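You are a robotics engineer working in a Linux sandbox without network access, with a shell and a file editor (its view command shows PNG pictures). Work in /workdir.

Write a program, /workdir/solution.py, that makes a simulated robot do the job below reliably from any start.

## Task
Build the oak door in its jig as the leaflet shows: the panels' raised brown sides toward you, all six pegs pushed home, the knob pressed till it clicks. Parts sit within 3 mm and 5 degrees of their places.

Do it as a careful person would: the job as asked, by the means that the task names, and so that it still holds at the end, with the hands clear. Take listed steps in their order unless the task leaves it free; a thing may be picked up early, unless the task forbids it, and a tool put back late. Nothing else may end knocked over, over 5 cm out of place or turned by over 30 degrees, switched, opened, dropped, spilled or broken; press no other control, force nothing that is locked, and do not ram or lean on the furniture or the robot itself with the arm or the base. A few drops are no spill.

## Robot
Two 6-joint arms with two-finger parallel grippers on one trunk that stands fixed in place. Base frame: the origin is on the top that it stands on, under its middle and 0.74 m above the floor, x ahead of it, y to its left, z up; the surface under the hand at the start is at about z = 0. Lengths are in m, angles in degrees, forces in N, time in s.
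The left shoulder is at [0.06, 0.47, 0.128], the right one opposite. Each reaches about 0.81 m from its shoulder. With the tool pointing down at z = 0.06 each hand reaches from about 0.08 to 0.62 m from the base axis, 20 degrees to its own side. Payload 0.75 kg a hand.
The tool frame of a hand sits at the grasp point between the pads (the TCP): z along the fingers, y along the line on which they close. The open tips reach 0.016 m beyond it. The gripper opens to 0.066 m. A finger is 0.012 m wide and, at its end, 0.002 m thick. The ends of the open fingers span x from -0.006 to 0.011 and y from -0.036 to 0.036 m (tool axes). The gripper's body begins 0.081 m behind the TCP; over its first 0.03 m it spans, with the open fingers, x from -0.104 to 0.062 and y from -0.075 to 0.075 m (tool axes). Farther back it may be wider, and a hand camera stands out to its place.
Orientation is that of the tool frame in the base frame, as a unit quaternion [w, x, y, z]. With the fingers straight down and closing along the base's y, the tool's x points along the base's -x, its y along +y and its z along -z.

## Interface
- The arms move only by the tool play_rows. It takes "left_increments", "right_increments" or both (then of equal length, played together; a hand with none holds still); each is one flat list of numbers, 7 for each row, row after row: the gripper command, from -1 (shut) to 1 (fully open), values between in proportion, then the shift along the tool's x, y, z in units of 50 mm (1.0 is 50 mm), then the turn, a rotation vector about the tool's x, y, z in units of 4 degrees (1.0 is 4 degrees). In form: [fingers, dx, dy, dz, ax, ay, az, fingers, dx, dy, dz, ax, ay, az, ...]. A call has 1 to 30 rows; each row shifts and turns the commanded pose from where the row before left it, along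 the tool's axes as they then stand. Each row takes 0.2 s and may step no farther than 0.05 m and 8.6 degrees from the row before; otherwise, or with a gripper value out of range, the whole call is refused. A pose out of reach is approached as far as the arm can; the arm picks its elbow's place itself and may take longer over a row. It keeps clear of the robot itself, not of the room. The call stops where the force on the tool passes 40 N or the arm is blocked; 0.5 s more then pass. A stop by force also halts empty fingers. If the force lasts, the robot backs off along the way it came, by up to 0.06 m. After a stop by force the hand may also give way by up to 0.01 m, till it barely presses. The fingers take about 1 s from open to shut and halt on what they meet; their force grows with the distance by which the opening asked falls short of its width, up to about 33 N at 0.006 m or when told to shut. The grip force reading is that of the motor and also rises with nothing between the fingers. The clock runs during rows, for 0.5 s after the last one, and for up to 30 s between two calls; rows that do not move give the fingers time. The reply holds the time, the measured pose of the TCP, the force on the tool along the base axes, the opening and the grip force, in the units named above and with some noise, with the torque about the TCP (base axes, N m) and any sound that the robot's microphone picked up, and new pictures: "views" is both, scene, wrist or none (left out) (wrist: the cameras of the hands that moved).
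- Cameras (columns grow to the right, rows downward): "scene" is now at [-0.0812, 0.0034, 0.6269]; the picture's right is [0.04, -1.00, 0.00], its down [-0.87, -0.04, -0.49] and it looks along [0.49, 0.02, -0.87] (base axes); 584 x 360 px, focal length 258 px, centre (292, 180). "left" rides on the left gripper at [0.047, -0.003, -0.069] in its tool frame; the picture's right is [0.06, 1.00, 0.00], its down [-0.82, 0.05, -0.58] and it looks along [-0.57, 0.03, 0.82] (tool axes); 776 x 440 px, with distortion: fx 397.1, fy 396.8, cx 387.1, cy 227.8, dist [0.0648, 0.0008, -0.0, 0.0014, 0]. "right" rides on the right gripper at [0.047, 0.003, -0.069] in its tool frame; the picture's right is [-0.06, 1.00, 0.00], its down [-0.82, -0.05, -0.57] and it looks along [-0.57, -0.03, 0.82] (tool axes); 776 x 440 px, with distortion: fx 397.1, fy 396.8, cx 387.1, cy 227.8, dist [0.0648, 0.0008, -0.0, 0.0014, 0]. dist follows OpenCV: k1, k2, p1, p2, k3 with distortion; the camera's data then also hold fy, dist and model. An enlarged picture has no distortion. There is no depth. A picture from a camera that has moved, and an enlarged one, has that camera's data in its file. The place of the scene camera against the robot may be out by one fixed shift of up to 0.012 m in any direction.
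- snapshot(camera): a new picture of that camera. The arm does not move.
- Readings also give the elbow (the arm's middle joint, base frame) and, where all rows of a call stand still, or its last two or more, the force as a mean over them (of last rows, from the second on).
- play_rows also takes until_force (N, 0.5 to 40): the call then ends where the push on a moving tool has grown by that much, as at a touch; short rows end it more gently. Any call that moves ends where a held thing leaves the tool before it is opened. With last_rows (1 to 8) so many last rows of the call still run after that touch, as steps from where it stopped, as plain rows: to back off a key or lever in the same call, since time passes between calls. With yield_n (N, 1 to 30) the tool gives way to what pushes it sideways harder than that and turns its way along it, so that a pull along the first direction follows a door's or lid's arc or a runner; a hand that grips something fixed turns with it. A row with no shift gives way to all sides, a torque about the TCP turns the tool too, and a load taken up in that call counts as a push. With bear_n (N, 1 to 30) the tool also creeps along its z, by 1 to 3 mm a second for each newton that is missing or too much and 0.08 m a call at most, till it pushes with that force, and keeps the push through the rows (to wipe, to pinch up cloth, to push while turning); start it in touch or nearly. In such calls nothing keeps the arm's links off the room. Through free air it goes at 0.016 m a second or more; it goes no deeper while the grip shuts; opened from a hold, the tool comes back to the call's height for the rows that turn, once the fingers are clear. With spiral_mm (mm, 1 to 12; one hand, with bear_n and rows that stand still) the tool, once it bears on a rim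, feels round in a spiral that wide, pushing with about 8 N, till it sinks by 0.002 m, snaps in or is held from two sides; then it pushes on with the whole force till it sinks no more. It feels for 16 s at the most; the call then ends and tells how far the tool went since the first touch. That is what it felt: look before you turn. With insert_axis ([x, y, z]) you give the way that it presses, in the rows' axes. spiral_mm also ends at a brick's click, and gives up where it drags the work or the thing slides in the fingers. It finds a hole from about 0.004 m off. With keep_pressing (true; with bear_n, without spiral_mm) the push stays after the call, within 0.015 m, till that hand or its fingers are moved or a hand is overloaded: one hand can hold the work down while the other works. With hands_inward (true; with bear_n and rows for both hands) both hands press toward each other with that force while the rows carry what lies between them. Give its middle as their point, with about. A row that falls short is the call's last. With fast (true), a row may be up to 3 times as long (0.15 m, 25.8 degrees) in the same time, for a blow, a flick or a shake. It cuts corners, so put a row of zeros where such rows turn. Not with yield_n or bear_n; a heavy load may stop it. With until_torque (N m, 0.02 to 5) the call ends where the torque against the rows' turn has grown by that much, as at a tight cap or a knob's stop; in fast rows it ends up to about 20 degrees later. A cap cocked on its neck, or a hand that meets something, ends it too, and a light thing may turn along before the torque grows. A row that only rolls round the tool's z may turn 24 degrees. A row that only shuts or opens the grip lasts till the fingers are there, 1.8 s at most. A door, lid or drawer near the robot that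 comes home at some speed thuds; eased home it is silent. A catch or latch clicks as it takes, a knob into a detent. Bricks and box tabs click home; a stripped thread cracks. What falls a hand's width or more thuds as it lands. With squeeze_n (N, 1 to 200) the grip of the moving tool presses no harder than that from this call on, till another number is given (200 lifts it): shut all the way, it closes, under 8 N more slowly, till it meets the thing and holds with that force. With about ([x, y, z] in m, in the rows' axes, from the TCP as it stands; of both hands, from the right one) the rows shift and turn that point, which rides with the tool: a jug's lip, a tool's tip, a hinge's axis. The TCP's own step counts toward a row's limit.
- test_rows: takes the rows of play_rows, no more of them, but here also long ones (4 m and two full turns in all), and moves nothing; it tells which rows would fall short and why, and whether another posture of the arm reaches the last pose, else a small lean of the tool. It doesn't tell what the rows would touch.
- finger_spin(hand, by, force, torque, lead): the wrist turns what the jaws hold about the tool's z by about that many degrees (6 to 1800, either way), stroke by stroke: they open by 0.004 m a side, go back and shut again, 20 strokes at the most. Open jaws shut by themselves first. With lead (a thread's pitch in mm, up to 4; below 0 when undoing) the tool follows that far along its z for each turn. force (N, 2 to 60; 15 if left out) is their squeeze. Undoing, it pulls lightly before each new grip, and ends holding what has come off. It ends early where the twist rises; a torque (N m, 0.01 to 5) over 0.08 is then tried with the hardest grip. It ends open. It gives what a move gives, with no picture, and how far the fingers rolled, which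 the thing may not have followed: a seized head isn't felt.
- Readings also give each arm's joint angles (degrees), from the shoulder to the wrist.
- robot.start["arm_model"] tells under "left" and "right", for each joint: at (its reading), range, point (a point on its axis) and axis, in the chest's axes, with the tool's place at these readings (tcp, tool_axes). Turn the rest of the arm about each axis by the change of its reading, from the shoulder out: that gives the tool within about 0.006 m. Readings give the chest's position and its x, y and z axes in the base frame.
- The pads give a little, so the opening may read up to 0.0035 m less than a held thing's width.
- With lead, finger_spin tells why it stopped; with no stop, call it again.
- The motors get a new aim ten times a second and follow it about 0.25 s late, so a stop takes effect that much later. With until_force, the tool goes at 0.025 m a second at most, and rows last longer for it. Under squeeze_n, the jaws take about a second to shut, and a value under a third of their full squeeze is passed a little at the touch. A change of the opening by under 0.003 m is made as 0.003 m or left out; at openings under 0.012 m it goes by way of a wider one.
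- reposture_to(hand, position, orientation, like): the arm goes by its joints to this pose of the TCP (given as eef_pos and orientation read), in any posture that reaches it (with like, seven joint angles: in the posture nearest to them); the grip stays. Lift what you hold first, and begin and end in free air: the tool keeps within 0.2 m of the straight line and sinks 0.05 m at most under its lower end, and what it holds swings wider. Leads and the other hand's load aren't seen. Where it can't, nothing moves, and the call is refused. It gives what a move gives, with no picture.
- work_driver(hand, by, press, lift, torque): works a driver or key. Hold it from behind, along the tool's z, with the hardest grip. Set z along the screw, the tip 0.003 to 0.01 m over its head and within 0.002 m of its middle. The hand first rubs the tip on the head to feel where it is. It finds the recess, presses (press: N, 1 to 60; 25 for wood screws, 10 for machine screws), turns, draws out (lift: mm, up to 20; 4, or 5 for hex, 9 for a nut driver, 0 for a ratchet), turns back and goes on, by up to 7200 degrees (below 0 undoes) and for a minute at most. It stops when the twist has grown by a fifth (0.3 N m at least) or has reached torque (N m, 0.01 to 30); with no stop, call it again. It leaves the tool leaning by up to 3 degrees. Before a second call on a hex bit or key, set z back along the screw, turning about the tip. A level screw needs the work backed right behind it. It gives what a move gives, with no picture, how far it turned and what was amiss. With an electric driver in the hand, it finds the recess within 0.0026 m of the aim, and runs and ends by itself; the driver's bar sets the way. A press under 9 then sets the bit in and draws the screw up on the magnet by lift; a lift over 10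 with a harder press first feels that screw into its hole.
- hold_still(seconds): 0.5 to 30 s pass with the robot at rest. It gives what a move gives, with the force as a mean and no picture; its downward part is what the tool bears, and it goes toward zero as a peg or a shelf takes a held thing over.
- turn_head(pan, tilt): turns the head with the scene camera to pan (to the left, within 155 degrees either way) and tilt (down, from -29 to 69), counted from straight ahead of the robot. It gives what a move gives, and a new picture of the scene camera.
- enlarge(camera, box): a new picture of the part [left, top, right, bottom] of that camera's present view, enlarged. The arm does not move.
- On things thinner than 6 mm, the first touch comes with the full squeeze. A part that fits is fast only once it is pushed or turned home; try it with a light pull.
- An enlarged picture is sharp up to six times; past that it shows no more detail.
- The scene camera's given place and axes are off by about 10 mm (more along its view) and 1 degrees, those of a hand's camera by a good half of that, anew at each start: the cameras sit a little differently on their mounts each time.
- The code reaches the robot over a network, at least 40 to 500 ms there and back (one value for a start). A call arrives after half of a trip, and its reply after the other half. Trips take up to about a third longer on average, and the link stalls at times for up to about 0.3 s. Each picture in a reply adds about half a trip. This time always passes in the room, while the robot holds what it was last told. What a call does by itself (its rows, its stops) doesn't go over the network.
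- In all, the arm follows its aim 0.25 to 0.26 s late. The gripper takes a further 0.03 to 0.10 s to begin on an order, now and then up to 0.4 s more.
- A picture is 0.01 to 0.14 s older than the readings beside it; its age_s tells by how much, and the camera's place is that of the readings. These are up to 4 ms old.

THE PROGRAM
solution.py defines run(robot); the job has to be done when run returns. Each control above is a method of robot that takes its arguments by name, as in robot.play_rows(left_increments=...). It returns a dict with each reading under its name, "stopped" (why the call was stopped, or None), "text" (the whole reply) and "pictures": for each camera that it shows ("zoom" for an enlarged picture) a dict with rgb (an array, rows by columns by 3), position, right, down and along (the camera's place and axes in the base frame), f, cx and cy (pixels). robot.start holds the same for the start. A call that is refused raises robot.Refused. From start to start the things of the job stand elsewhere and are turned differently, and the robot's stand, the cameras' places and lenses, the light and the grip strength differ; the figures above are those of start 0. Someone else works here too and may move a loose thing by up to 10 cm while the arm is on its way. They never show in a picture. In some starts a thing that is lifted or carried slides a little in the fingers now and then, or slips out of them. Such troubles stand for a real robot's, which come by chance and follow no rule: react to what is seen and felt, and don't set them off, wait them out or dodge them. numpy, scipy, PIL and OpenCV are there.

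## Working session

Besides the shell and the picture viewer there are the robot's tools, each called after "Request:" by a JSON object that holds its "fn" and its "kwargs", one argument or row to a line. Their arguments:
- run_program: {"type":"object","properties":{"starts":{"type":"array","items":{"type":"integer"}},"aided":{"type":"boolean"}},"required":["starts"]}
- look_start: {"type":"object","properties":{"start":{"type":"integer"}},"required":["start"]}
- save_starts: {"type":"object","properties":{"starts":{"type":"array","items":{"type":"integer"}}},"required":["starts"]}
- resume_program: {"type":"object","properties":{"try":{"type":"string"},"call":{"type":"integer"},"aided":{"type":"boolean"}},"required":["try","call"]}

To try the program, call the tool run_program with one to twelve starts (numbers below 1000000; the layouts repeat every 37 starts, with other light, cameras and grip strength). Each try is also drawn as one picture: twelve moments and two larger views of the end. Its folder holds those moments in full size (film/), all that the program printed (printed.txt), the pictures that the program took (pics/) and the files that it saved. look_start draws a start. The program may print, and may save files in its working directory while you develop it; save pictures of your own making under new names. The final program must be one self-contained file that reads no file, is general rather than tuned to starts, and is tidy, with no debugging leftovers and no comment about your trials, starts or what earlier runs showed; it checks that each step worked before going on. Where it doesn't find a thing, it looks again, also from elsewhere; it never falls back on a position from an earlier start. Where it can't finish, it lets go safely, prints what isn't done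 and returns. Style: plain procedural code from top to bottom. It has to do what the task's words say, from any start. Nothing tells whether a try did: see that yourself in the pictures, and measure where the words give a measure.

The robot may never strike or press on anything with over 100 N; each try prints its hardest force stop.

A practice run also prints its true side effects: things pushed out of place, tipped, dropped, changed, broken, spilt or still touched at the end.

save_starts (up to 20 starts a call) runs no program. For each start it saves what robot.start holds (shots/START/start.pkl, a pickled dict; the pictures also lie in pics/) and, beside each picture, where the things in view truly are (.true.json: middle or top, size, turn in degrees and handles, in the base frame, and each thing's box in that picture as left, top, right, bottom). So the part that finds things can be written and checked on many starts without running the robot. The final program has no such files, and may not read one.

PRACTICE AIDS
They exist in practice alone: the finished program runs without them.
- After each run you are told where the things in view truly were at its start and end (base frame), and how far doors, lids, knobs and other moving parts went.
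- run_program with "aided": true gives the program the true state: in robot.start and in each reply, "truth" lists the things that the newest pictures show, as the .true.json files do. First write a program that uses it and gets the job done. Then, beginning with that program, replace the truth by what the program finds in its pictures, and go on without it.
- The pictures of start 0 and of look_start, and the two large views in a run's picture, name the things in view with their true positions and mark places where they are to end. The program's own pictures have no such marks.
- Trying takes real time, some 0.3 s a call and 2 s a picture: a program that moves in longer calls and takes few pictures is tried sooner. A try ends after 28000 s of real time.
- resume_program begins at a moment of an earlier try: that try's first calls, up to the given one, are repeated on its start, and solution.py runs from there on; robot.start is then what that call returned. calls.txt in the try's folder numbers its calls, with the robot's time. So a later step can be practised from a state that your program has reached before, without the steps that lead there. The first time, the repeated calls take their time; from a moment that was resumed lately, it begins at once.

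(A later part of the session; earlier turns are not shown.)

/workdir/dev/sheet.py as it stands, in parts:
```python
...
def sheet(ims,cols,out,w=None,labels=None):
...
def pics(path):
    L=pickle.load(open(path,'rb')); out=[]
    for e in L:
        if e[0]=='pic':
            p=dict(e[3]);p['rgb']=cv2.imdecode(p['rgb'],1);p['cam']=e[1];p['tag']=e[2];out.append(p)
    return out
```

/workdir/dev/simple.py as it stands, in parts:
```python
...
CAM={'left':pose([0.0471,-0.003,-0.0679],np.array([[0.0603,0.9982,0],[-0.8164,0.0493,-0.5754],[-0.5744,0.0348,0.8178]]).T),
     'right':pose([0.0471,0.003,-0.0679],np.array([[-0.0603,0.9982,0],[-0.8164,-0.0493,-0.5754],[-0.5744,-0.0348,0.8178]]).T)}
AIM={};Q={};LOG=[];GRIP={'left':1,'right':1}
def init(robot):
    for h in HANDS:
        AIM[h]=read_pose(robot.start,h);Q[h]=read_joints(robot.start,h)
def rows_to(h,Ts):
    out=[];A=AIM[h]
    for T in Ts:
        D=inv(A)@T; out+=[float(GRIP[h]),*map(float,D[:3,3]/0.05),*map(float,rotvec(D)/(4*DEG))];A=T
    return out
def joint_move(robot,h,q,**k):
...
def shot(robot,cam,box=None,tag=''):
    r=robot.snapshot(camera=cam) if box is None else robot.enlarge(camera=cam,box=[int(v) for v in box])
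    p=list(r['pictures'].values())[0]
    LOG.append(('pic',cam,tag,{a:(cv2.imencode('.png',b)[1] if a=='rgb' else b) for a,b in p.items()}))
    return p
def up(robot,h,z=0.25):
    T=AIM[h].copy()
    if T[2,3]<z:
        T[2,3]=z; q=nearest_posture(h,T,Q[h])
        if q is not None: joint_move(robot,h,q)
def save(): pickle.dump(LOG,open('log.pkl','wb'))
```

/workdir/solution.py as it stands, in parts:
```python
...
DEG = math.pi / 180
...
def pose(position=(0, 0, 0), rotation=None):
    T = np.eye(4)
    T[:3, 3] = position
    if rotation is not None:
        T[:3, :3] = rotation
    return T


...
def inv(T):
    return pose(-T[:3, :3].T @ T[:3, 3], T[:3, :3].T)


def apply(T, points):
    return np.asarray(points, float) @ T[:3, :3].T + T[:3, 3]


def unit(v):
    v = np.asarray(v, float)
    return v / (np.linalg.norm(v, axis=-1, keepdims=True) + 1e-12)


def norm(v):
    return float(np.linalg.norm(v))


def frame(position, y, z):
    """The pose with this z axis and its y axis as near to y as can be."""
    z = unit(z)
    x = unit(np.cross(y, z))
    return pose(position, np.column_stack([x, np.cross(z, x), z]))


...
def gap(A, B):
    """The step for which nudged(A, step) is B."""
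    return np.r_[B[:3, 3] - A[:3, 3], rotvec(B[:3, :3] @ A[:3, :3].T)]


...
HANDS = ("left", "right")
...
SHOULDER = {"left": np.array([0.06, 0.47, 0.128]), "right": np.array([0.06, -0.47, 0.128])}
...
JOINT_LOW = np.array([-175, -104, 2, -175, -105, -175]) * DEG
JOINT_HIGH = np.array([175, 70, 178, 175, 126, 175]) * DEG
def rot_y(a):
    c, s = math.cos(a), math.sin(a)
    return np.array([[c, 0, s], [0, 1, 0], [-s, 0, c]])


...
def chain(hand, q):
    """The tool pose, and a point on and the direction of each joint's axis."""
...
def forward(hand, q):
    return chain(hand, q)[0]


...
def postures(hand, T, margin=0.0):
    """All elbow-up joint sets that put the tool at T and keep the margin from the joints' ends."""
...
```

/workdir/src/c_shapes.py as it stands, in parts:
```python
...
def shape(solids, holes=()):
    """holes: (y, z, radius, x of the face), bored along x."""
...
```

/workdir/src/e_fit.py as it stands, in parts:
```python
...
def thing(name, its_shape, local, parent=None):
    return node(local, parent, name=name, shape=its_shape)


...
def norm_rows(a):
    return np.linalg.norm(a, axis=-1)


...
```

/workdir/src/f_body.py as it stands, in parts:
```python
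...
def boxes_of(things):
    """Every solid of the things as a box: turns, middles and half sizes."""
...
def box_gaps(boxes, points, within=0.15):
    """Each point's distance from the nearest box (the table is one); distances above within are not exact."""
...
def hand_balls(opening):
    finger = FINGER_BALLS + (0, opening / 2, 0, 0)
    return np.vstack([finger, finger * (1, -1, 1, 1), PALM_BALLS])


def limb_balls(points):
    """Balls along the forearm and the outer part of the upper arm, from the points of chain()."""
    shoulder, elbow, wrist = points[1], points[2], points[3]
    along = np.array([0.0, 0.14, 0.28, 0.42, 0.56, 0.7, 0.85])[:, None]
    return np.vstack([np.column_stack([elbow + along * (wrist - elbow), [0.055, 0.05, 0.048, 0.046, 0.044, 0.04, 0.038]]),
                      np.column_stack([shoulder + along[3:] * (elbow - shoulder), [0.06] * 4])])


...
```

View /workdir/start0/pics/000_scene.png

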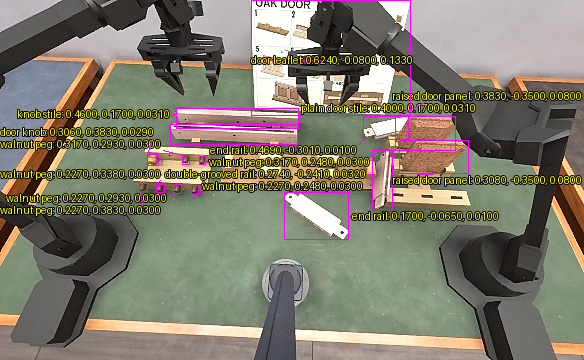

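View /workdir/start0/pics/000_right.png

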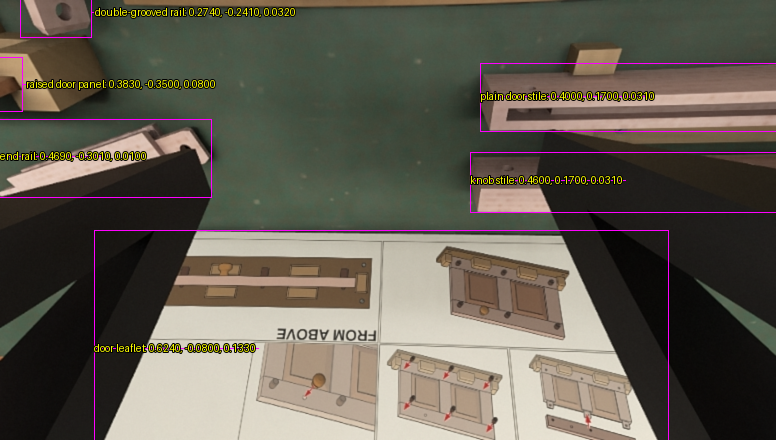

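```bash
cd /workdir && ls v runs runs/006_start24 && cat dev/sheet.py dev/draw.py dev/collect1.py build.py lib.py tab.py && python3 tab.py 0 3
```

```text
runs:
002_start1
004_start0
005_start0
005_start1
005_start2
006_start24

runs/006_start24:
calls.txt
film
film.png
log.pkl
pics
printed.txt
solution.py

v:
a.png
b.png
c.png
l0.png
l1.png
l2.png
import cv2,numpy as np,pickle,sys
def sheet(ims,cols,out,w=None,labels=None):
    if w is None: w=1760//cols
    ims=[cv2.resize(m,(w,int(round(m.shape[0]*w/m.shape[1]))),interpolation=cv2.INTER_AREA if m.shape[1]>w else cv2.INTER_CUBIC) for m in ims]
    h=max(m.shape[0] for m in ims); rows=(len(ims)+cols-1)//cols
    W=np.zeros((rows*h,cols*w,3),np.uint8)
    for i,m in enumerate(ims):
        m=m.copy(); cv2.putText(m,str(labels[i] if labels else i),(4,18),0,0.6,(255,0,0),2)
        W[i//cols*h:i//cols*h+m.shape[0],i%cols*w:(i%cols+1)*w]=m
    cv2.imwrite(out,W[...,::-1])
def pics(path):
    L=pickle.load(open(path,'rb')); out=[]
    for e in L:
        if e[0]=='pic':
            p=dict(e[3]);p['rgb']=cv2.imdecode(p['rgb'],1);p['cam']=e[1];p['tag']=e[2];out.append(p)
    return out
def overlay(view,things,targets=None,step=3,scale=1):
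    im=np.clip(view.image,0,255).astype(np.uint8)
    if scale!=1: im=cv2.resize(im,None,fx=scale,fy=scale,interpolation=cv2.INTER_CUBIC)
    s=edge_samples(view,targets or things,things,step)
    if len(s.owner):
        sc,off=edge_profiles(s,4); ok=(sc*(np.abs(off)<1.5)).max(1)>0.25
        for p,o in zip(s.pixels,ok):
            cv2.circle(im,tuple(int(round(v*16)) for v in (p+.5)*scale-.5),14,(0,60,255) if o else (255,0,0),-1,cv2.LINE_AA,4)
    return im
def run(robot):
    init(robot)
    park={'left':np.array([10,-25,105,0,95,0])*DEG,'right':np.array([-10,-25,105,0,95,0])*DEG}
    for h in HANDS: up(robot,h,0.26); joint_move(robot,h,park[h])
    r=robot.turn_head(pan=0,tilt=56); p=r['pictures']['scene']
    def pr(X):
        d=np.array(X)-p['position']
        return p['cx']+p['f']*d@p['right']/(d@p['along']),p['cy']+p['f']*d@p['down']/(d@p['along'])
    shot(robot,'scene')
    for X in [(0.35,0.13,0.02),(0.35,0,0.02),(0.35,-0.13,0.02),(0.32,0.32,0.02),(0.48,0.27,0.03),(0.48,0.07,0.03),(0.39,-0.35,0.08),(0.28,-0.35,0.02),(0.19,-0.085,0.01),(0.19,-0.257,0.01)]:
        u,v=pr(X); shot(robot,'scene',(u-49,v-30,u+49,v+30),'z')
    for X in [(0.38,0.25,0.02),(0.35,0,0.02),(0.33,-0.3,0.02)]:
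        u,v=pr(X); shot(robot,'scene',(u-110,v-68,u+110,v+68),'z')
    views={'left':[((0.30,0.15,0.22),(0.35,0.13,0.02)),((0.35,0.30,0.20),(0.35,0.15,0.02)),((0.20,0.12,0.16),(0.35,0.10,0.02)),((0.22,0.30,0.2),(0.32,0.315,0.02)),((0.32,0.45,0.17),(0.32,0.315,0.02)),
       ((0.33,0.315,0.22),(0.32,0.315,0.02)),((0.42,0.30,0.22),(0.46,0.30,0.03)),((0.44,0.17,0.24),(0.45,0.17,0.03)),((0.48,0.47,0.17),(0.48,0.30,0.03)),((0.33,0.17,0.20),(0.46,0.17,0.03))],
      'right':[((0.30,-0.13,0.22),(0.35,-0.13,0.02)),((0.20,-0.10,0.16),(0.35,-0.10,0.02)),((0.19,-0.085,0.20),(0.194,-0.085,0.01)),((0.08,-0.13,0.15),(0.194,-0.085,0.01)),((0.25,-0.22,0.18),(0.194,-0.085,0.01)),((0.29,-0.05,0.18),(0.194,-0.085,0.01)),
       ((0.2,-0.257,0.2),(0.187,-0.257,0.01)),((0.26,-0.33,0.26),(0.33,-0.35,0.05)),((0.39,-0.55,0.22),(0.39,-0.35,0.08)),((0.36,-0.35,0.33),(0.39,-0.35,0.1)),((0.39,-0.2,0.28),(0.39,-0.35,0.08))]}
    for h in HANDS:
        for e,t in views[h]:
            b=look_q(h,e,t)
            if b is None: print('no',h,e); continue
            print(h,e,np.round(b[1]/DEG),np.round(b[2][:3,3],3))
            up(robot,h,0.2)
            T=b[2].copy(); T[2,3]=max(T[2,3],0.22); q=nearest_posture(h,T,b[1])
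            if q is not None: joint_move(robot,h,q)
            joint_move(robot,h,b[1])
            shot(robot,h,None,'w'); shot(robot,h,(194,90,582,310),'z')
        up(robot,h); joint_move(robot,h,park[h])
    # gripper seen by the head
    for R in [frame([0.22,-0.05,0.25],EX,EY),frame([0.22,-0.05,0.25],[0.55,0,-0.83],EY),frame([0.22,-0.05,0.25],[0.83,0,0.55],EY),frame([0.22,-0.05,0.25],[-0.83,0,-0.55],EY)]:
        q=nearest_posture('right',R,Q['right']); print(q)
        if q is None: continue
        joint_move(robot,'right',q)
        u,v=pr(R[:3,3]-R[:3,2]*0.09); shot(robot,'scene',(u-105,v-65,u+105,v+65),'g')
    save()
import sys,glob
parts=[open(f).read() for f in sorted(glob.glob('/workdir/src/*.py')) if len(sys.argv)==1 or not f.endswith('z_main.py')]
for f in sys.argv[1:]: parts.append('\n'+open(f).read())
open('/workdir/solution.py','w').write(''.join(parts).rstrip()+'\n')
import glob
for _f in sorted(glob.glob('/workdir/src/*.py')):
    exec(compile(open(_f).read(),_f,'exec'))
np.set_printoptions(precision=4,suppress=True,linewidth=170)
import json,sys
for s in range(int(sys.argv[1]),int(sys.argv[2])):
    th={}
    d=json.load(open(f'shots/{s}/pics/000_scene.true.json'))['things']
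    for c in ['left','right']:
        for t in json.load(open(f'shots/{s}/pics/000_{c}.true.json'))['things']:
            if not any(u['name']==t['name'] and u['centre']==t['centre'] for u in d): d.append(t)
    k=[t for t in d if t['name']=='door knob'][0]['centre']
    print('---',s,'shift',round(k[0]-0.306,3),round(k[1]-0.383,3), [t['centre'][:2] for t in d if 'leaf' in t['name']],len([t for t in d if 'peg' in t['name']]))
    ox,oy=k[0]-0.306,k[1]-0.383
    for t in d:
        if 'peg' in t['name'] or 'door knob' in t['name'] or 'leaf' in t['name']: continue
        c=t['centre']
        if 'panel' in t['name'] and abs(c[1]-oy+.35)<.002 and t['yaw']==-90 and t['tilt']<2: continue
        if 'stile' in t['name'] and abs(c[1]-oy-.17)<.002 and t['yaw']==-90 and abs(c[2]-.031)<.002: continue
        print('  ',t['name'][:6],c,t['yaw'],t['tilt'],t['foot_top_z'])
--- 0 shift 0.0 0.0 [[0.624, -0.08]] 6
   end ra [0.17, -0.065, 0.01] 146.0 90 [0.0, 0.019]
   double [0.274, -0.241, 0.032] 90.0 94 [0.001, 0.063]
   end ra [0.469, -0.301, 0.01] -161.0 90 [0.0, 0.019]
--- 1 shift 0.05 0.0 [[0.671, -0.081]] 6
   end ra [0.531, -0.484, 0.01] -37.0 90 [0.0, 0.019]
   double [0.397, -0.425, 0.026] 90.0 87 [-0.002, 0.054]
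   end ra [0.194, 0.02, 0.01] -20.0 90 [0.0, 0.019]
--- 2 shift 0.05 0.05 [[0.663, -0.006]] 6
   double [0.205, -0.299, 0.029] -105.0 74 [-0.008, 0.065]
   end ra [0.197, -0.019, 0.01] -2.0 90 [0.0, 0.019]
```

```bash
cd /workdir && python3 -c "
import sys; sys.path.insert(0,'dev')
from sheet import *
P=pics('runs/006_start24/log.pkl')
print([(i,p['cam'],p['tag']) for i,p in enumerate(P)])
sheet([P[i]['rgb'] for i in (0,11,12,13,14,20,22,36,50)],3,'v/a.png')
"
```

```text
[(0, 'scene', ''), (1, 'scene', 'z'), (2, 'scene', 'z'), (3, 'scene', 'z'), (4, 'scene', 'z'), (5, 'scene', 'z'), (6, 'scene', 'z'), (7, 'scene', 'z'), (8, 'scene', 'z'), (9, 'scene', 'z'), (10, 'scene', 'z'), (11, 'scene', 'z'), (12, 'scene', 'z'), (13, 'scene', 'z'), (14, 'left', 'w'), (15, 'left', 'z'), (16, 'left', 'w'), (17, 'left', 'z'), (18, 'left', 'w'), (19, 'left', 'z'), (20, 'left', 'w'), (21, 'left', 'z'), (22, 'left', 'w'), (23, 'left', 'z'), (24, 'left', 'w'), (25, 'left', 'z'), (26, 'left', 'w'), (27, 'left', 'z'), (28, 'left', 'w'), (29, 'left', 'z'), (30, 'left', 'w'), (31, 'left', 'z'), (32, 'left', 'w'), (33, 'left', 'z'), (34, 'right', 'w'), (35, 'right', 'z'), (36, 'right', 'w'), (37, 'right', 'z'), (38, 'right', 'w'), (39, 'right', 'z'), (40, 'right', 'w'), (41, 'right', 'z'), (42, 'right', 'w'), (43, 'right', 'z'), (44, 'right', 'w'), (45, 'right', 'z'), (46, 'right', 'w'), (47, 'right', 'z'), (48, 'right', 'w'), (49, 'right', 'z'), (50, 'right', 'w'), (51, 'right', 'z'), (52, 'right', 'w'), (53, 'right', 'z'), (54, 'right', 'w'), (55, 'right', 'z'), (56, 'scene', 'g'), (57, 'scene', 'g'), (58, 'scene', 'g'), (59, 'scene', 'g')]
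```

View /workdir/v/a.png

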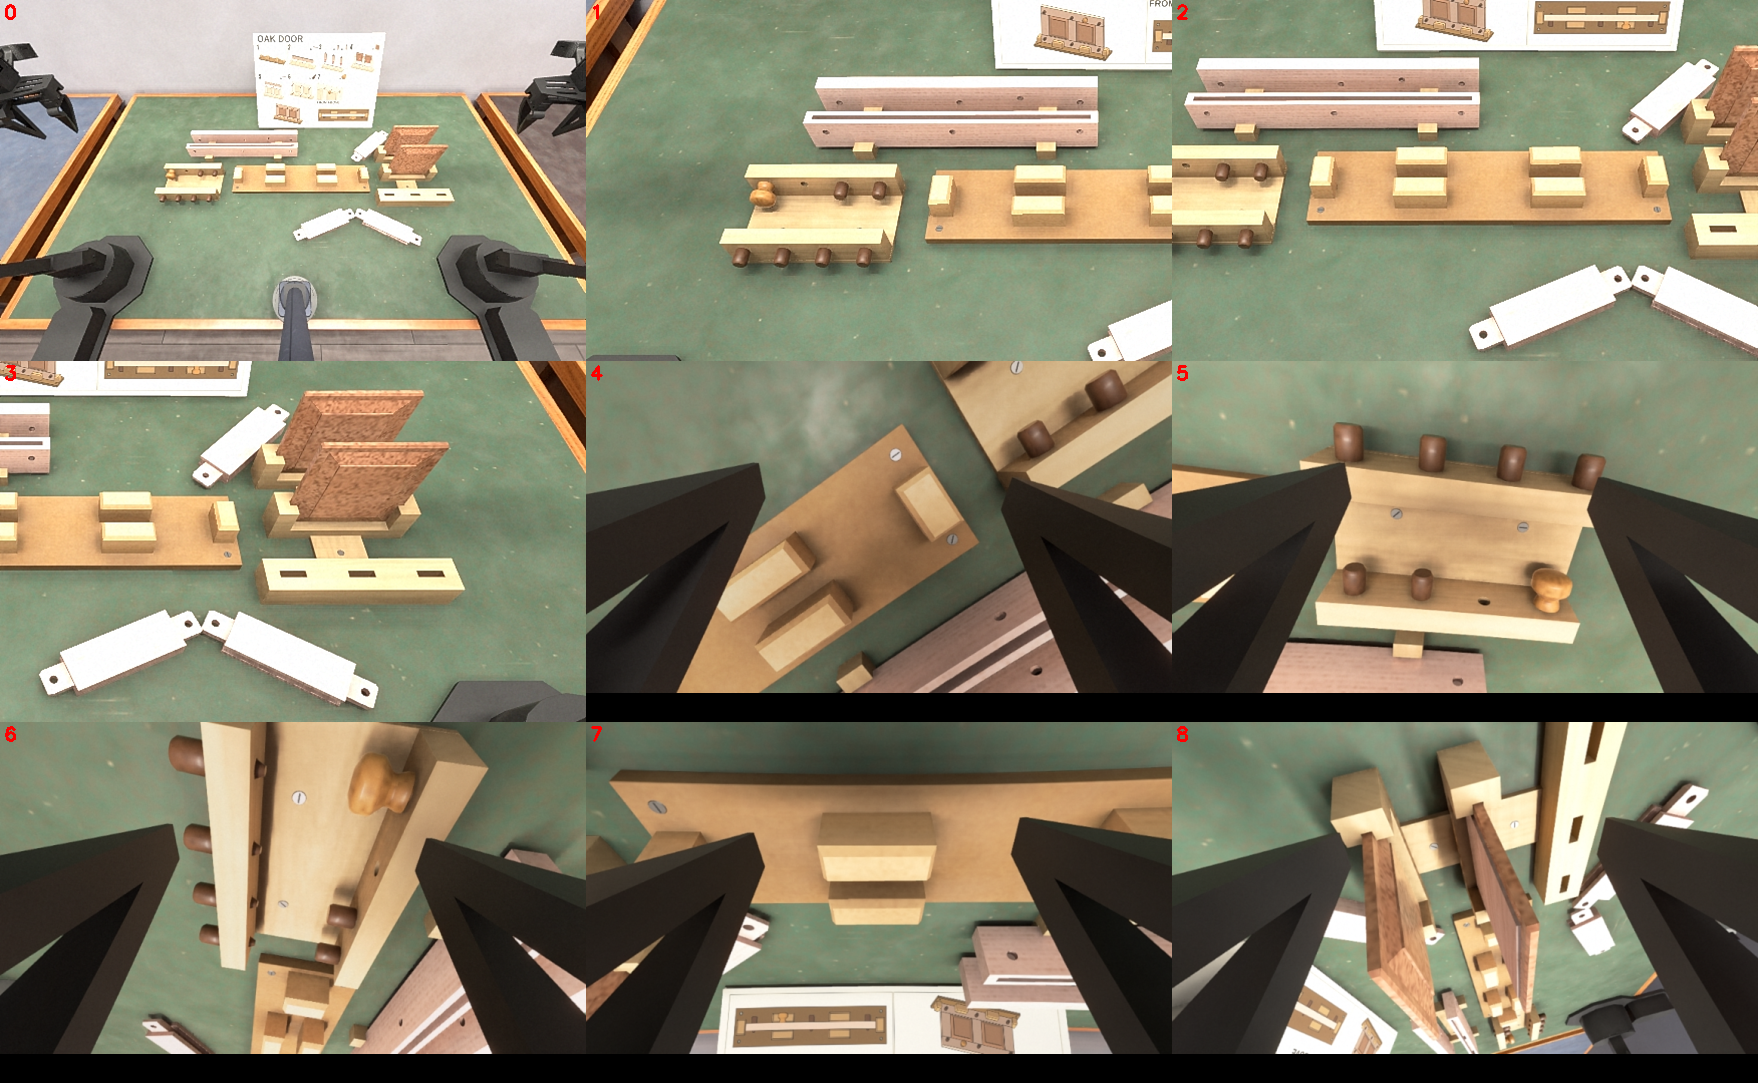

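```bash
cd /workdir && python3 - <<'E'
import pickle,numpy as np
s=pickle.load(open('shots/24/start.pkl','rb'))
print(s.keys())
import json
d=json.load(open('shots/24/pics/000_scene.true.json'))
print([t for t in d['things'] if 'leaf' in t['name'] or 'knob' in t['name']])
print(s['arm_model']['right'])
E
python3 -c "
import sys; sys.path.insert(0,'dev')
from sheet import *
P=pics('runs/006_start24/log.pkl')
sheet([P[i]['rgb'] for i in (56,57,58,59)],2,'v/a.png')
"
```

```text
dict_keys(['stopped', 'text', 'time', 'left_eef_pos', 'left_orientation', 'left_ft_force', 'left_moment', 'left_opening', 'left_finger_force', 'left_joint angles', 'left_elbow', 'right_eef_pos', 'right_orientation', 'right_ft_force', 'right_moment', 'right_opening', 'right_finger_force', 'right_joint angles', 'right_elbow', 'chest position', 'chest axes', 'head pan, tilt', 'pictures', 'arm_model'])
[{'name': 'knob stile', 'centre': [0.51, 0.17, 0.031], 'size': [0.36, 0.045, 0.019], 'yaw': -90.0, 'tilt': 90, 'foot_top_z': [0.008, 0.053], 'box': [191, 114, 299, 128]}, {'name': 'door knob', 'centre': [0.356, 0.383, 0.029], 'size': [0.026, 0.026, 0.037], 'yaw': -90.0, 'tilt': 96, 'foot_top_z': [0.014, 0.044], 'box': [167, 154, 177, 164]}, {'name': 'door leaflet', 'centre': [0.68, -0.079, 0.133], 'size': [0.42, 0.193, 0.265], 'yaw': -90.0, 'tilt': 0, 'foot_top_z': [0.0, 0.265], 'box': [254, 13, 384, 113]}]
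{'at': [51.1, 12.68, 0.0, 72.53, 0.16, 95.48, 50.98], 'range': [[-175.0, 175.0], [-104.0, 70.0], [0.0, 0.0], [2.0, 178.0], [-175.0, 175.0], [-105.0, 126.0], [-175.0, 175.0]], 'point': [[0.06, -0.47, -0.048], [0.06, -0.47, 0.0], [0.06, -0.47, 0.0], [0.1378, -0.3735, 0.2797], [0.263, -0.2184, 0.2964], [0.3255, -0.1409, 0.3047], [0.3245, -0.1417, 0.2]], 'axis': [[0.0, 0.0, 1.0], [-0.7783, 0.6279, 0.0], [0.0, 0.0, 0.0], [-0.7783, 0.6279, 0.0], [0.6257, 0.7756, 0.0835], [-0.7784, 0.6277, 0.0028], [-0.0097, -0.0076, -0.9999]], 'slides': [False, False, False, False, False, False, False], 'tcp': [0.3237, -0.1424, 0.105], 'tool_axes': [[-1.0, -0.0016, 0.009], [-0.0017, 1.0, -0.0076], [-0.009, -0.0076, -0.9999]]}
```

View /workdir/v/a.png

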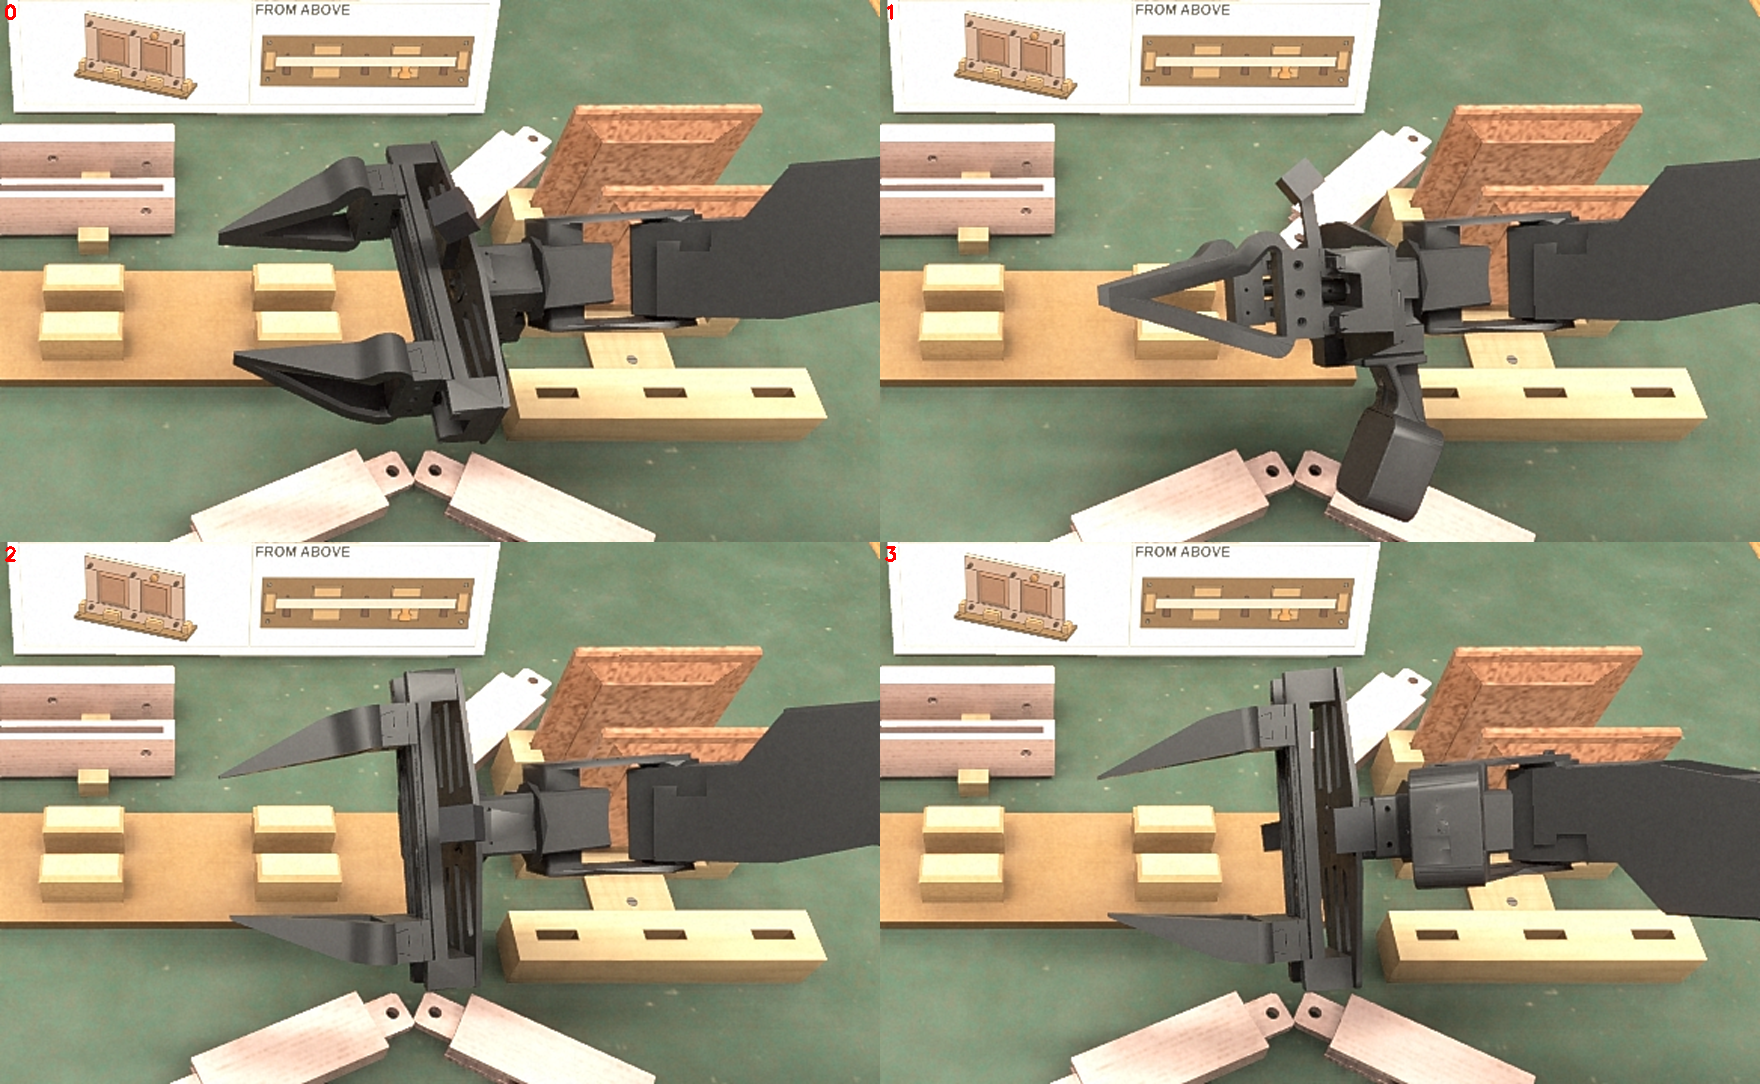

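```bash
cd /workdir && cat > src/g_plan.py <<'E'


# ---------------------------------------------------------------- finding a way
# A space is what one arm has to keep clear of, with the fingers' opening and the points of what they carry.

JOINT_REACH = np.array([0.7, 0.7, 0.5, 0.3, 0.3, 0.15])


def space_of(hand, things, opening=OPEN, load=None):
    return Record(hand=hand, boxes=boxes_of(things), balls=hand_balls(opening),
                  load=np.zeros((0, 3)) if load is None else load)


def clearance(space, q, within=0.12):
    T, points, _ = chain(space.hand, q)
    ends = np.vstack([np.column_stack([apply(T, space.balls[:, :3]), space.balls[:, 3]]),
                      np.column_stack([apply(T, space.load), np.zeros(len(space.load))])])
    limb = limb_balls(points)
    own = np.minimum(segment_gaps(ends[:, :3], points[1], points[2]) - 0.045,
                     segment_gaps(ends[:, :3], points[2], points[3] + 0.4 * (points[2] - points[3])) - 0.02)
    return min((np.minimum(box_gaps(space.boxes, ends[:, :3], within), own) - ends[:, 3]).min(),
               (box_gaps(space.boxes, limb[:, :3], within) - limb[:, 3]).min())


def segment_gaps(points, a, b):
    t = np.clip((points - a) @ (b - a) / ((b - a) @ (b - a)), 0, 1)
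    return norm_rows(points - a - t[:, None] * (b - a))


def travel(a, b):
    return norm((b - a) * JOINT_REACH)


def joint_way(space, start, goal, margin=0.03):
    """Joint sets between which straight joint moves keep the margin (less near a tight start or goal), or None."""
    ends = [(q, clearance(space, q) - 0.003) for q in (start, goal)]

    def spare(q):
        return clearance(space, q) - min([margin] + [room + 0.12 * travel(q, end) for end, room in ends])

    def free_until(a, b):
        done, length = 0.0, max(travel(a, b), 1e-9)
        last = a
        while True:
            q = a + (b - a) * min(done / length, 1.0)
            room = spare(q)
            if room < 0:
                return last
            if done >= length:
                return b
            last, done = q, done + min(max(0.008, room), 0.06)

    if free_until(start, goal) is goal:
        return [start, goal]
    random = np.random.default_rng(1)
    low, high = np.maximum(JOINT_LOW + 0.1, np.minimum(start, goal) - 0.9), np.minimum(JOINT_HIGH - 0.1, np.maximum(start, goal) + 0.9)
    trees = [[(start, None)], [(goal, None)]]

    def grow(tree, target):
        parent = min(tree, key=lambda twig: travel(twig[0], target))
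        end = free_until(parent[0], target)
        if end is target or travel(end, parent[0]) > 0.01:
            tree.append((end, parent))
            return tree[-1]
        return None

    def root_path(twig):
        return [] if twig is None else root_path(twig[1]) + [twig[0]]

    for attempt in range(500):
        side = attempt % 2
        target = random.uniform(low, high)
        if attempt % 8 < 4:
            target = trees[side][random.integers(len(trees[side]))][0] + random.normal(size=6) * 0.2 + (0, -0.25, -0.1, 0, 0, 0)
            target = np.clip(target, JOINT_LOW + 0.1, JOINT_HIGH - 0.1)
        first = grow(trees[side], target)
        second = first and grow(trees[1 - side], first[0])
        if second and second[0] is first[0]:
            way = root_path(first) + root_path(second)[-2::-1]
            way = way[::-1] if side else way
            for _ in range(40):
                i, j = sorted(random.choice(len(way) - 1, 2))
                a, b = (way[k] + (way[k + 1] - way[k]) * random.uniform() * random.integers(2) for k in (i, j))
                b = way[j + 1] if random.integers(2) else b
                if i < j and free_until(a, b) is b:
                    way = way[:i + 1] + [a, b] + way[j + 1:]
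                    way = way[:1] + [q for before, q in zip(way, way[1:]) if travel(before, q) > 1e-6]
            return way
    return None
E
cat > dev/collect2.py <<'E'
LEAF=shape([box((-100,100),(-215,215),(0,270),BLACK)])
def truth_of(r,name): return [t for t in r['truth'] if name in t['name']]
def follow(robot,h,way,**k):
    Ts=[]
    for a,b in zip(way,way[1:]):
        n=int(np.abs(b-a).max()/(6*DEG))+1
        while True:
            S=[forward(h,a+(b-a)*i/n) for i in range(n+1)]
            g=np.array([gap(u,v) for u,v in zip(S,S[1:])])
            if norm_rows(g[:,:3]).max()<0.04 and norm_rows(g[:,3:]).max()<8*DEG: break
            n+=1
        Ts+=S[1:]
    Ts+=[Ts[-1]]*2
    for i in range(0,len(Ts),30):
        r=robot.play_rows(**{h+'_increments':rows_to(h,Ts[i:i+30])},views='none',**k);AIM[h]=Ts[i:i+30][-1]
        if r['stopped']: print('STOP',r['stopped'])
    Q[h]=way[-1]
    LOG.append(('move',h,way[-1],{a:b for a,b in r.items() if a not in('pictures','text')},way))
    return r
def run(robot):
    init(robot)
    park={'left':np.array([10,-25,105,0,95,0])*DEG,'right':np.array([-10,-25,105,0,95,0])*DEG}
    for h in HANDS: up(robot,h,0.26); joint_move(robot,h,park[h])
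    r=robot.turn_head(pan=0,tilt=56)
    LOG.append(('truth',r['truth']))
    K=np.array(truth_of(r,'door knob')[0]['centre'])-(0.006,0.403,0.029);K[2]=0
    things=[thing(n,s,pose(K+p)) for n,(s,p) in FIXTURES.items()]
    things+=[thing('p',PANEL,pose(K+(x,-0.33,0.0795))) for x in (0.01,0.085)]
    things+=[thing('leaf',LEAF,pose(truth_of(r,'leaf')[0]['centre'][:2]+[0])),thing('slab',shape([box((-900,900),(-900,900),(0,70),BLACK)]),pose())]
    things+=[thing('ped',PEDESTAL,pose(SHOULDER[h]*(1,1,0),rot_y(-90*DEG))) for h in HANDS]+[thing('post',POST,pose())]
    rng=np.random.default_rng(int(abs(robot.start['left_eef_pos'][0]*1e5)))
    for h in HANDS:
        sp=space_of(h,things);n=0
        while n<30:
            y=rng.uniform(-0.15,0.38) if h=='left' else rng.uniform(-0.38,0.15)
            target=K+(rng.uniform(-0.03,0.03),y,0.03)
            d=unit(rng.normal(size=3)*0.6+(0,0,-1))
            if d[2]>-0.5: continue
            C=frame(target-d*rng.uniform(0.16,0.28),rng.normal(size=3),d)
            qs=[q for q in postures(h,C@inv(CAM[h]),10*DEG) if q[2]>25*DEG]
            if not qs: continue
            q=qs[rng.integers(len(qs))]
            if q[4]<0 and rng.uniform()<0.7: continue
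            if np.abs(q[3:]-Q[h][3:]).max()>150*DEG and rng.uniform()<0.9: continue
            if clearance(sp,q)<0.03: continue
            way=joint_way(sp,Q[h],q,0.04)
            if way is None: continue
            n+=1
            follow(robot,h,way);shot(robot,h,(0,0,776,440),'w')
            if n%5==0:
                s=rng.choice([-1,1],6)*2.5*DEG
                follow(robot,h,[q,q-s,q]);shot(robot,h,(0,0,776,440),'w+')
                follow(robot,h,[q,q+s,q]);shot(robot,h,(0,0,776,440),'w-')
            if n in (10,20):
                s=rng.choice([-1,1],6)*DEG
                follow(robot,h,[q,q-2.5*s,q])
                for i in list(range(1,4))+list(range(2,-9,-1)): follow(robot,h,[Q[h],q+0.3*i*s])
        follow(robot,h,joint_way(sp,Q[h],park[h],0.04))
        for g in (1,0.4,-0.3,-0.7,-1,1):
            GRIP[h]=g;follow(robot,h,[Q[h],Q[h]]);r=follow(robot,h,[Q[h],Q[h]]);shot(robot,h,(0,0,776,440),'f')
            shot(robot,h,(194,90,582,310),'fz')
    save()
E
python3 build.py dev/simple.py dev/collect2.py && python3 -c "import ast;ast.parse(open('/workdir/solution.py').read())"
```

```text
(no output)
```

Request:
{"fn": "run_program", "kwargs": {
  "starts": [24,3,14,16,18,19],
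  "aided": true
}}

```text
start 24: the program crashed; ended at 13 s after 5 calls; force stops 0; side effects: none; picture: runs/007_start24/film.png
truly, at the start (base frame, m): plain door stile middle [0.45, 0.17, 0.031], turned -90.0 degrees; knob stile middle [0.51, 0.17, 0.031], turned -90.0 degrees; end rail middle [0.194, -0.085, 0.01], turned 23.0 degrees; double-grooved rail middle [0.187, -0.257, 0.01], turned -29.0 degrees; end rail middle [0.487, -0.264, 0.01], turned 44.0 degrees; raised door panel middle [0.358, -0.35, 0.08], turned -90.0 degrees; raised door panel middle [0.433, -0.35, 0.08], turned -90.0 degrees; walnut peg middle [0.277, 0.248, 0.03], turned -90.0 degrees; walnut peg middle [0.277, 0.292, 0.03], turned -90.0 degrees; walnut peg middle [0.277, 0.338, 0.03], turned -90.0 degrees; walnut peg middle [0.277, 0.383, 0.03], turned -90.0 degrees; walnut peg middle [0.367, 0.247, 0.03], turned -90.0 degrees; walnut peg middle [0.367, 0.293, 0.03], turned -90.0 degrees; door knob middle [0.356, 0.383, 0.029], turned -90.0 degrees; door leaflet middle [0.68, -0.079, 0.133], turned -90.0 degrees
truly, at the end (base frame, m): plain door stile middle [0.45, 0.17, 0.031], turned -90.0 degrees; knob stile middle [0.51, 0.17, 0.031], turned -90.0 degrees; end rail middle [0.194, -0.085, 0.01], turned 23.0 degrees; double-grooved rail middle [0.187, -0.257, 0.01], turned -29.0 degrees; end rail middle [0.487, -0.264, 0.01], turned 44.0 degrees; raised door panel middle [0.358, -0.35, 0.08], turned -90.0 degrees; raised door panel middle [0.433, -0.35, 0.08], turned -90.0 degrees; walnut peg middle [0.277, 0.248, 0.03], turned -90.0 degrees; walnut peg middle [0.277, 0.292, 0.03], turned -90.0 degrees; walnut peg middle [0.277, 0.338,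 0.03], turned -90.0 degrees; walnut peg middle [0.277, 0.383, 0.03], turned -90.0 degrees; walnut peg middle [0.367, 0.247, 0.03], turned -90.0 degrees; walnut peg middle [0.367, 0.293, 0.03], turned -90.0 degrees; door knob middle [0.356, 0.383, 0.029], turned -90.0 degrees
Traceback (most recent call last):
  File "solution.py", line 825, in run
    things+=[thing('leaf',LEAF,pose(truth_of(r,'leaf')[0]['centre'][:2]+[0])),thing('slab',shape([box((-900,900),(-900,900),(0,70),BLACK)]),pose())]
                                    ~~~~~~~~~~~~~~~~~~^^^
IndexError: list index out of range

start 3: the program crashed; ended at 12 s after 5 calls; force stops 0; side effects: none; picture: runs/007_start3/film.png
truly, at the start (base frame, m): plain door stile middle [0.4, 0.176, 0.031], turned -90.0 degrees; knob stile middle [0.46, 0.17, 0.031], turned -90.0 degrees; end rail middle [0.079, -0.259, 0.01], turned -23.0 degrees; double-grooved rail middle [0.417, -0.236, 0.012], turned -118.0 degrees; end rail middle [0.434, -0.072, 0.01], turned 139.0 degrees; raised door panel middle [0.308, -0.35, 0.08], turned -90.0 degrees; raised door panel middle [0.383, -0.35, 0.08], turned -90.0 degrees; walnut peg middle [0.227, 0.248, 0.03], turned -90.0 degrees; walnut peg middle [0.227, 0.292, 0.03], turned -90.0 degrees; walnut peg middle [0.227, 0.338, 0.03], turned -90.0 degrees; walnut peg middle [0.227, 0.383, 0.03], turned -90.0 degrees; walnut peg middle [0.317, 0.247, 0.03], turned -90.0 degrees; walnut peg middle [0.317, 0.293, 0.03], turned -90.0 degrees; door knob middle [0.306, 0.383, 0.029], turned -90.0 degrees; door leaflet middle [0.624, -0.08, 0.133], turned -90.0 degrees
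truly, at the end (base frame, m): plain door stile middle [0.4, 0.176, 0.031], turned -90.0 degrees; knob stile middle [0.46, 0.17, 0.031], turned -90.0 degrees; end rail middle [0.079, -0.259, 0.01], turned -23.0 degrees; double-grooved rail middle [0.417, -0.236, 0.012], turned -118.0 degrees; end rail middle [0.434, -0.072, 0.01], turned 139.0 degrees; raised door panel middle [0.308, -0.35, 0.08], turned -90.0 degrees; raised door panel middle [0.383, -0.35, 0.08], turned -90.0 degrees; walnut peg middle [0.227, 0.248, 0.03], turned -90.0 degrees; walnut peg middle [0.227, 0.292, 0.03], turned -90.0 degrees; walnut peg middle [0.227, 0.338, 0.03], turned -90.0 degrees; walnut peg middle [0.227, 0.383, 0.03], turned -90.0 degrees; walnut peg middle [0.317, 0.247, 0.03], turned -90.0 degrees; walnut peg middle [0.317, 0.293, 0.03], turned -90.0 degrees; door knob middle [0.306, 0.383, 0.029], turned -90.0 degrees
Traceback (most recent call last):
  File "solution.py", line 825, in run
    things+=[thing('leaf',LEAF,pose(truth_of(r,'leaf')[0]['centre'][:2]+[0])),thing('slab',shape([box((-900,900),(-900,900),(0,70),BLACK)]),pose())]
                                    ~~~~~~~~~~~~~~~~~~^^^
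IndexError: list index out of range

start 14: the program crashed; ended at 10 s after 3 calls; force stops 0; side effects: none; picture: runs/007_start14/film.png
truly, at the start (base frame, m): plain door stile middle [0.45, 0.02, 0.031], turned -90.0 degrees; knob stile middle [0.51, 0.02, 0.031], turned -90.0 degrees; end rail middle [0.142, -0.144, 0.01], turned -124.0 degrees; double-grooved rail middle [0.483, -0.296, 0.01], turned 3.0 degrees; end rail middle [0.557, -0.547, 0.01], turned 45.0 degrees; raised door panel middle [0.358, -0.5, 0.08], turned -90.0 degrees; raised door panel middle [0.433, -0.5, 0.08], turned -90.0 degrees; walnut peg middle [0.277, 0.098, 0.03], turned -90.0 degrees; walnut peg middle [0.277, 0.143, 0.03], turned -90.0 degrees; walnut peg middle [0.277, 0.188, 0.03], turned -90.0 degrees; walnut peg middle [0.277, 0.233, 0.03], turned -90.0 degrees; walnut peg middle [0.367, 0.098, 0.03], turned -90.0 degrees; walnut peg middle [0.367, 0.143, 0.03], turned -90.0 degrees; door knob middle [0.356, 0.233, 0.029], turned -90.0 degrees; door leaflet middle [0.662, -0.198, 0.133], turned -86.0 degrees
truly, at the end (base frame, m): plain door stile middle [0.45, 0.02, 0.031], turned -90.0 degrees; knob stile middle [0.51, 0.02, 0.031], turned -90.0 degrees; end rail middle [0.142, -0.144, 0.01], turned -124.0 degrees; double-grooved rail middle [0.483, -0.296, 0.01], turned 3.0 degrees; end rail middle [0.557, -0.547, 0.01], turned 45.0 degrees; raised door panel middle [0.358, -0.5, 0.08], turned -90.0 degrees; raised door panel middle [0.433, -0.5, 0.08], turned -90.0 degrees; walnut peg middle [0.277, 0.098, 0.03], turned -90.0 degrees; walnut peg middle [0.277, 0.143, 0.03], turned -90.0 degrees; walnut peg middle [0.277, 0.188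, 0.03], turned -90.0 degrees; walnut peg middle [0.277, 0.233, 0.03], turned -90.0 degrees; walnut peg middle [0.367, 0.098, 0.03], turned -90.0 degrees; walnut peg middle [0.367, 0.143, 0.03], turned -90.0 degrees; door knob middle [0.356, 0.233, 0.029], turned -90.0 degrees
Traceback (most recent call last):
  File "solution.py", line 825, in run
    things+=[thing('leaf',LEAF,pose(truth_of(r,'leaf')[0]['centre'][:2]+[0])),thing('slab',shape([box((-900,900),(-900,900),(0,70),BLACK)]),pose())]
                                    ~~~~~~~~~~~~~~~~~~^^^
IndexError: list index out of range

start 16: the program crashed; ended at 7 s after 4 calls; force stops 0; side effects: none; picture: runs/007_start16/film.png
truly, at the start (base frame, m): plain door stile middle [0.45, 0.32, 0.031], turned -90.0 degrees; knob stile middle [0.51, 0.32, 0.031], turned -90.0 degrees; end rail middle [0.488, 0.013, 0.01], turned 42.0 degrees; double-grooved rail middle [0.135, -0.198, 0.01], turned 163.0 degrees; end rail middle [0.131, 0.181, 0.01], turned -163.0 degrees; raised door panel middle [0.358, -0.2, 0.08], turned -90.0 degrees; raised door panel middle [0.433, -0.2, 0.08], turned -90.0 degrees; walnut peg middle [0.277, 0.398, 0.03], turned -90.0 degrees; walnut peg middle [0.277, 0.442, 0.03], turned -90.0 degrees; walnut peg middle [0.277, 0.488, 0.03], turned -90.0 degrees; walnut peg middle [0.277, 0.533, 0.03], turned -90.0 degrees; walnut peg middle [0.367, 0.397, 0.03], turned -90.0 degrees; walnut peg middle [0.367, 0.443, 0.03], turned -90.0 degrees; door knob middle [0.356, 0.533, 0.029], turned -90.0 degrees
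truly, at the end (base frame, m): plain door stile middle [0.45, 0.32, 0.031], turned -90.0 degrees; knob stile middle [0.51, 0.32, 0.031], turned -90.0 degrees; end rail middle [0.488, 0.013, 0.01], turned 42.0 degrees; double-grooved rail middle [0.135, -0.198, 0.01], turned 163.0 degrees; end rail middle [0.131, 0.181, 0.01], turned -163.0 degrees; raised door panel middle [0.358, -0.2, 0.08], turned -90.0 degrees; raised door panel middle [0.433, -0.2, 0.08], turned -90.0 degrees; walnut peg middle [0.277, 0.398, 0.03], turned -90.0 degrees; walnut peg middle [0.277, 0.442, 0.03], turned -90.0 degrees; walnut peg middle [0.277, 0.488, 0.03], turned -90.0 degrees; walnut peg middle [0.277, 0.533, 0.03], turned -90.0 degrees; walnut peg middle [0.367, 0.397, 0.03], turned -90.0 degrees; walnut peg middle [0.367, 0.443, 0.03], turned -90.0 degrees; door knob middle [0.356, 0.533, 0.029], turned -90.0 degrees
Traceback (most recent call last):
  File "solution.py", line 825, in run
    things+=[thing('leaf',LEAF,pose(truth_of(r,'leaf')[0]['centre'][:2]+[0])),thing('slab',shape([box((-900,900),(-900,900),(0,70),BLACK)]),pose())]
                                    ~~~~~~~~~~~~~~~~~~^^^
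IndexError: list index out of range

start 18: the program crashed; ended at 13 s after 5 calls; force stops 0; side effects: none; picture: runs/007_start18/film.png
truly, at the start (base frame, m): plain door stile middle [0.4, 0.17, 0.031], turned -90.0 degrees; knob stile middle [0.46, 0.17, 0.031], turned -90.0 degrees; end rail middle [0.454, -0.207, 0.01], turned -171.0 degrees; double-grooved rail middle [0.07, -0.267, 0.01], turned 14.0 degrees; end rail middle [0.433, -0.436, 0.01], turned 136.0 degrees; raised door panel middle [0.308, -0.35, 0.08], turned -90.0 degrees; raised door panel middle [0.383, -0.35, 0.08], turned -90.0 degrees; walnut peg middle [0.227, 0.248, 0.03], turned -90.0 degrees; walnut peg middle [0.227, 0.292, 0.03], turned -90.0 degrees; walnut peg middle [0.227, 0.338, 0.03], turned -90.0 degrees; walnut peg middle [0.227, 0.383, 0.03], turned -90.0 degrees; walnut peg middle [0.317, 0.247, 0.03], turned -90.0 degrees; walnut peg middle [0.317, 0.293, 0.03], turned -90.0 degrees; door knob middle [0.306, 0.383, 0.029], turned -90.0 degrees; door leaflet middle [0.616, -0.084, 0.133], turned -87.0 degrees
truly, at the end (base frame, m): plain door stile middle [0.4, 0.17, 0.031], turned -90.0 degrees; knob stile middle [0.46, 0.17, 0.031], turned -90.0 degrees; end rail middle [0.454, -0.207, 0.01], turned -171.0 degrees; double-grooved rail middle [0.07, -0.267, 0.01], turned 14.0 degrees; end rail middle [0.433, -0.436, 0.01], turned 136.0 degrees; raised door panel middle [0.308, -0.35, 0.08], turned -90.0 degrees; raised door panel middle [0.383, -0.35, 0.08], turned -90.0 degrees; walnut peg middle [0.227, 0.248, 0.03], turned -90.0 degrees; walnut peg middle [0.227, 0.292, 0.03], turned -90.0 degrees; walnut peg middle [0.227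, 0.338, 0.03], turned -90.0 degrees; walnut peg middle [0.227, 0.383, 0.03], turned -90.0 degrees; walnut peg middle [0.317, 0.247, 0.03], turned -90.0 degrees; walnut peg middle [0.317, 0.293, 0.03], turned -90.0 degrees; door knob middle [0.306, 0.383, 0.029], turned -90.0 degrees
Traceback (most recent call last):
  File "solution.py", line 825, in run
    things+=[thing('leaf',LEAF,pose(truth_of(r,'leaf')[0]['centre'][:2]+[0])),thing('slab',shape([box((-900,900),(-900,900),(0,70),BLACK)]),pose())]
                                    ~~~~~~~~~~~~~~~~~~^^^
IndexError: list index out of range

start 19: the program crashed; ended at 9 s after 5 calls; force stops 0; side effects: none; picture: runs/007_start19/film.png
truly, at the start (base frame, m): plain door stile middle [0.45, 0.32, 0.031], turned -90.0 degrees; knob stile middle [0.51, 0.32, 0.031], turned -90.0 degrees; end rail middle [0.149, 0.144, 0.01], turned 73.0 degrees; double-grooved rail middle [0.192, -0.039, 0.01], turned 163.0 degrees; end rail middle [0.476, -0.094, 0.01], turned -164.0 degrees; raised door panel middle [0.358, -0.2, 0.08], turned -90.0 degrees; raised door panel middle [0.433, -0.2, 0.08], turned -90.0 degrees; walnut peg middle [0.277, 0.398, 0.03], turned -90.0 degrees; walnut peg middle [0.277, 0.442, 0.03], turned -90.0 degrees; walnut peg middle [0.277, 0.488, 0.03], turned -90.0 degrees; walnut peg middle [0.277, 0.533, 0.03], turned -90.0 degrees; walnut peg middle [0.367, 0.397, 0.03], turned -90.0 degrees; walnut peg middle [0.367, 0.443, 0.03], turned -90.0 degrees; door knob middle [0.356, 0.533, 0.029], turned -90.0 degrees
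truly, at the end (base frame, m): plain door stile middle [0.45, 0.32, 0.031], turned -90.0 degrees; knob stile middle [0.51, 0.32, 0.031], turned -90.0 degrees; end rail middle [0.149, 0.144, 0.01], turned 73.0 degrees; double-grooved rail middle [0.192, -0.039, 0.01], turned 163.0 degrees; end rail middle [0.476, -0.094, 0.01], turned -164.0 degrees; raised door panel middle [0.358, -0.2, 0.08], turned -90.0 degrees; raised door panel middle [0.433, -0.2, 0.08], turned -90.0 degrees; walnut peg middle [0.277, 0.398, 0.03], turned -90.0 degrees; walnut peg middle [0.277, 0.442, 0.03], turned -90.0 degrees; walnut peg middle [0.277, 0.488, 0.03], turned -90.0 degrees; walnut peg middle [0.277, 0.533, 0.03], turned -90.0 degrees; walnut peg middle [0.367, 0.397, 0.03], turned -90.0 degrees; walnut peg middle [0.367, 0.443, 0.03], turned -90.0 degrees; door knob middle [0.356, 0.533, 0.029], turned -90.0 degrees
Traceback (most recent call last):
  File "solution.py", line 825, in run
    things+=[thing('leaf',LEAF,pose(truth_of(r,'leaf')[0]['centre'][:2]+[0])),thing('slab',shape([box((-900,900),(-900,900),(0,70),BLACK)]),pose())]
                                    ~~~~~~~~~~~~~~~~~~^^^
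IndexError: list index out of range
```

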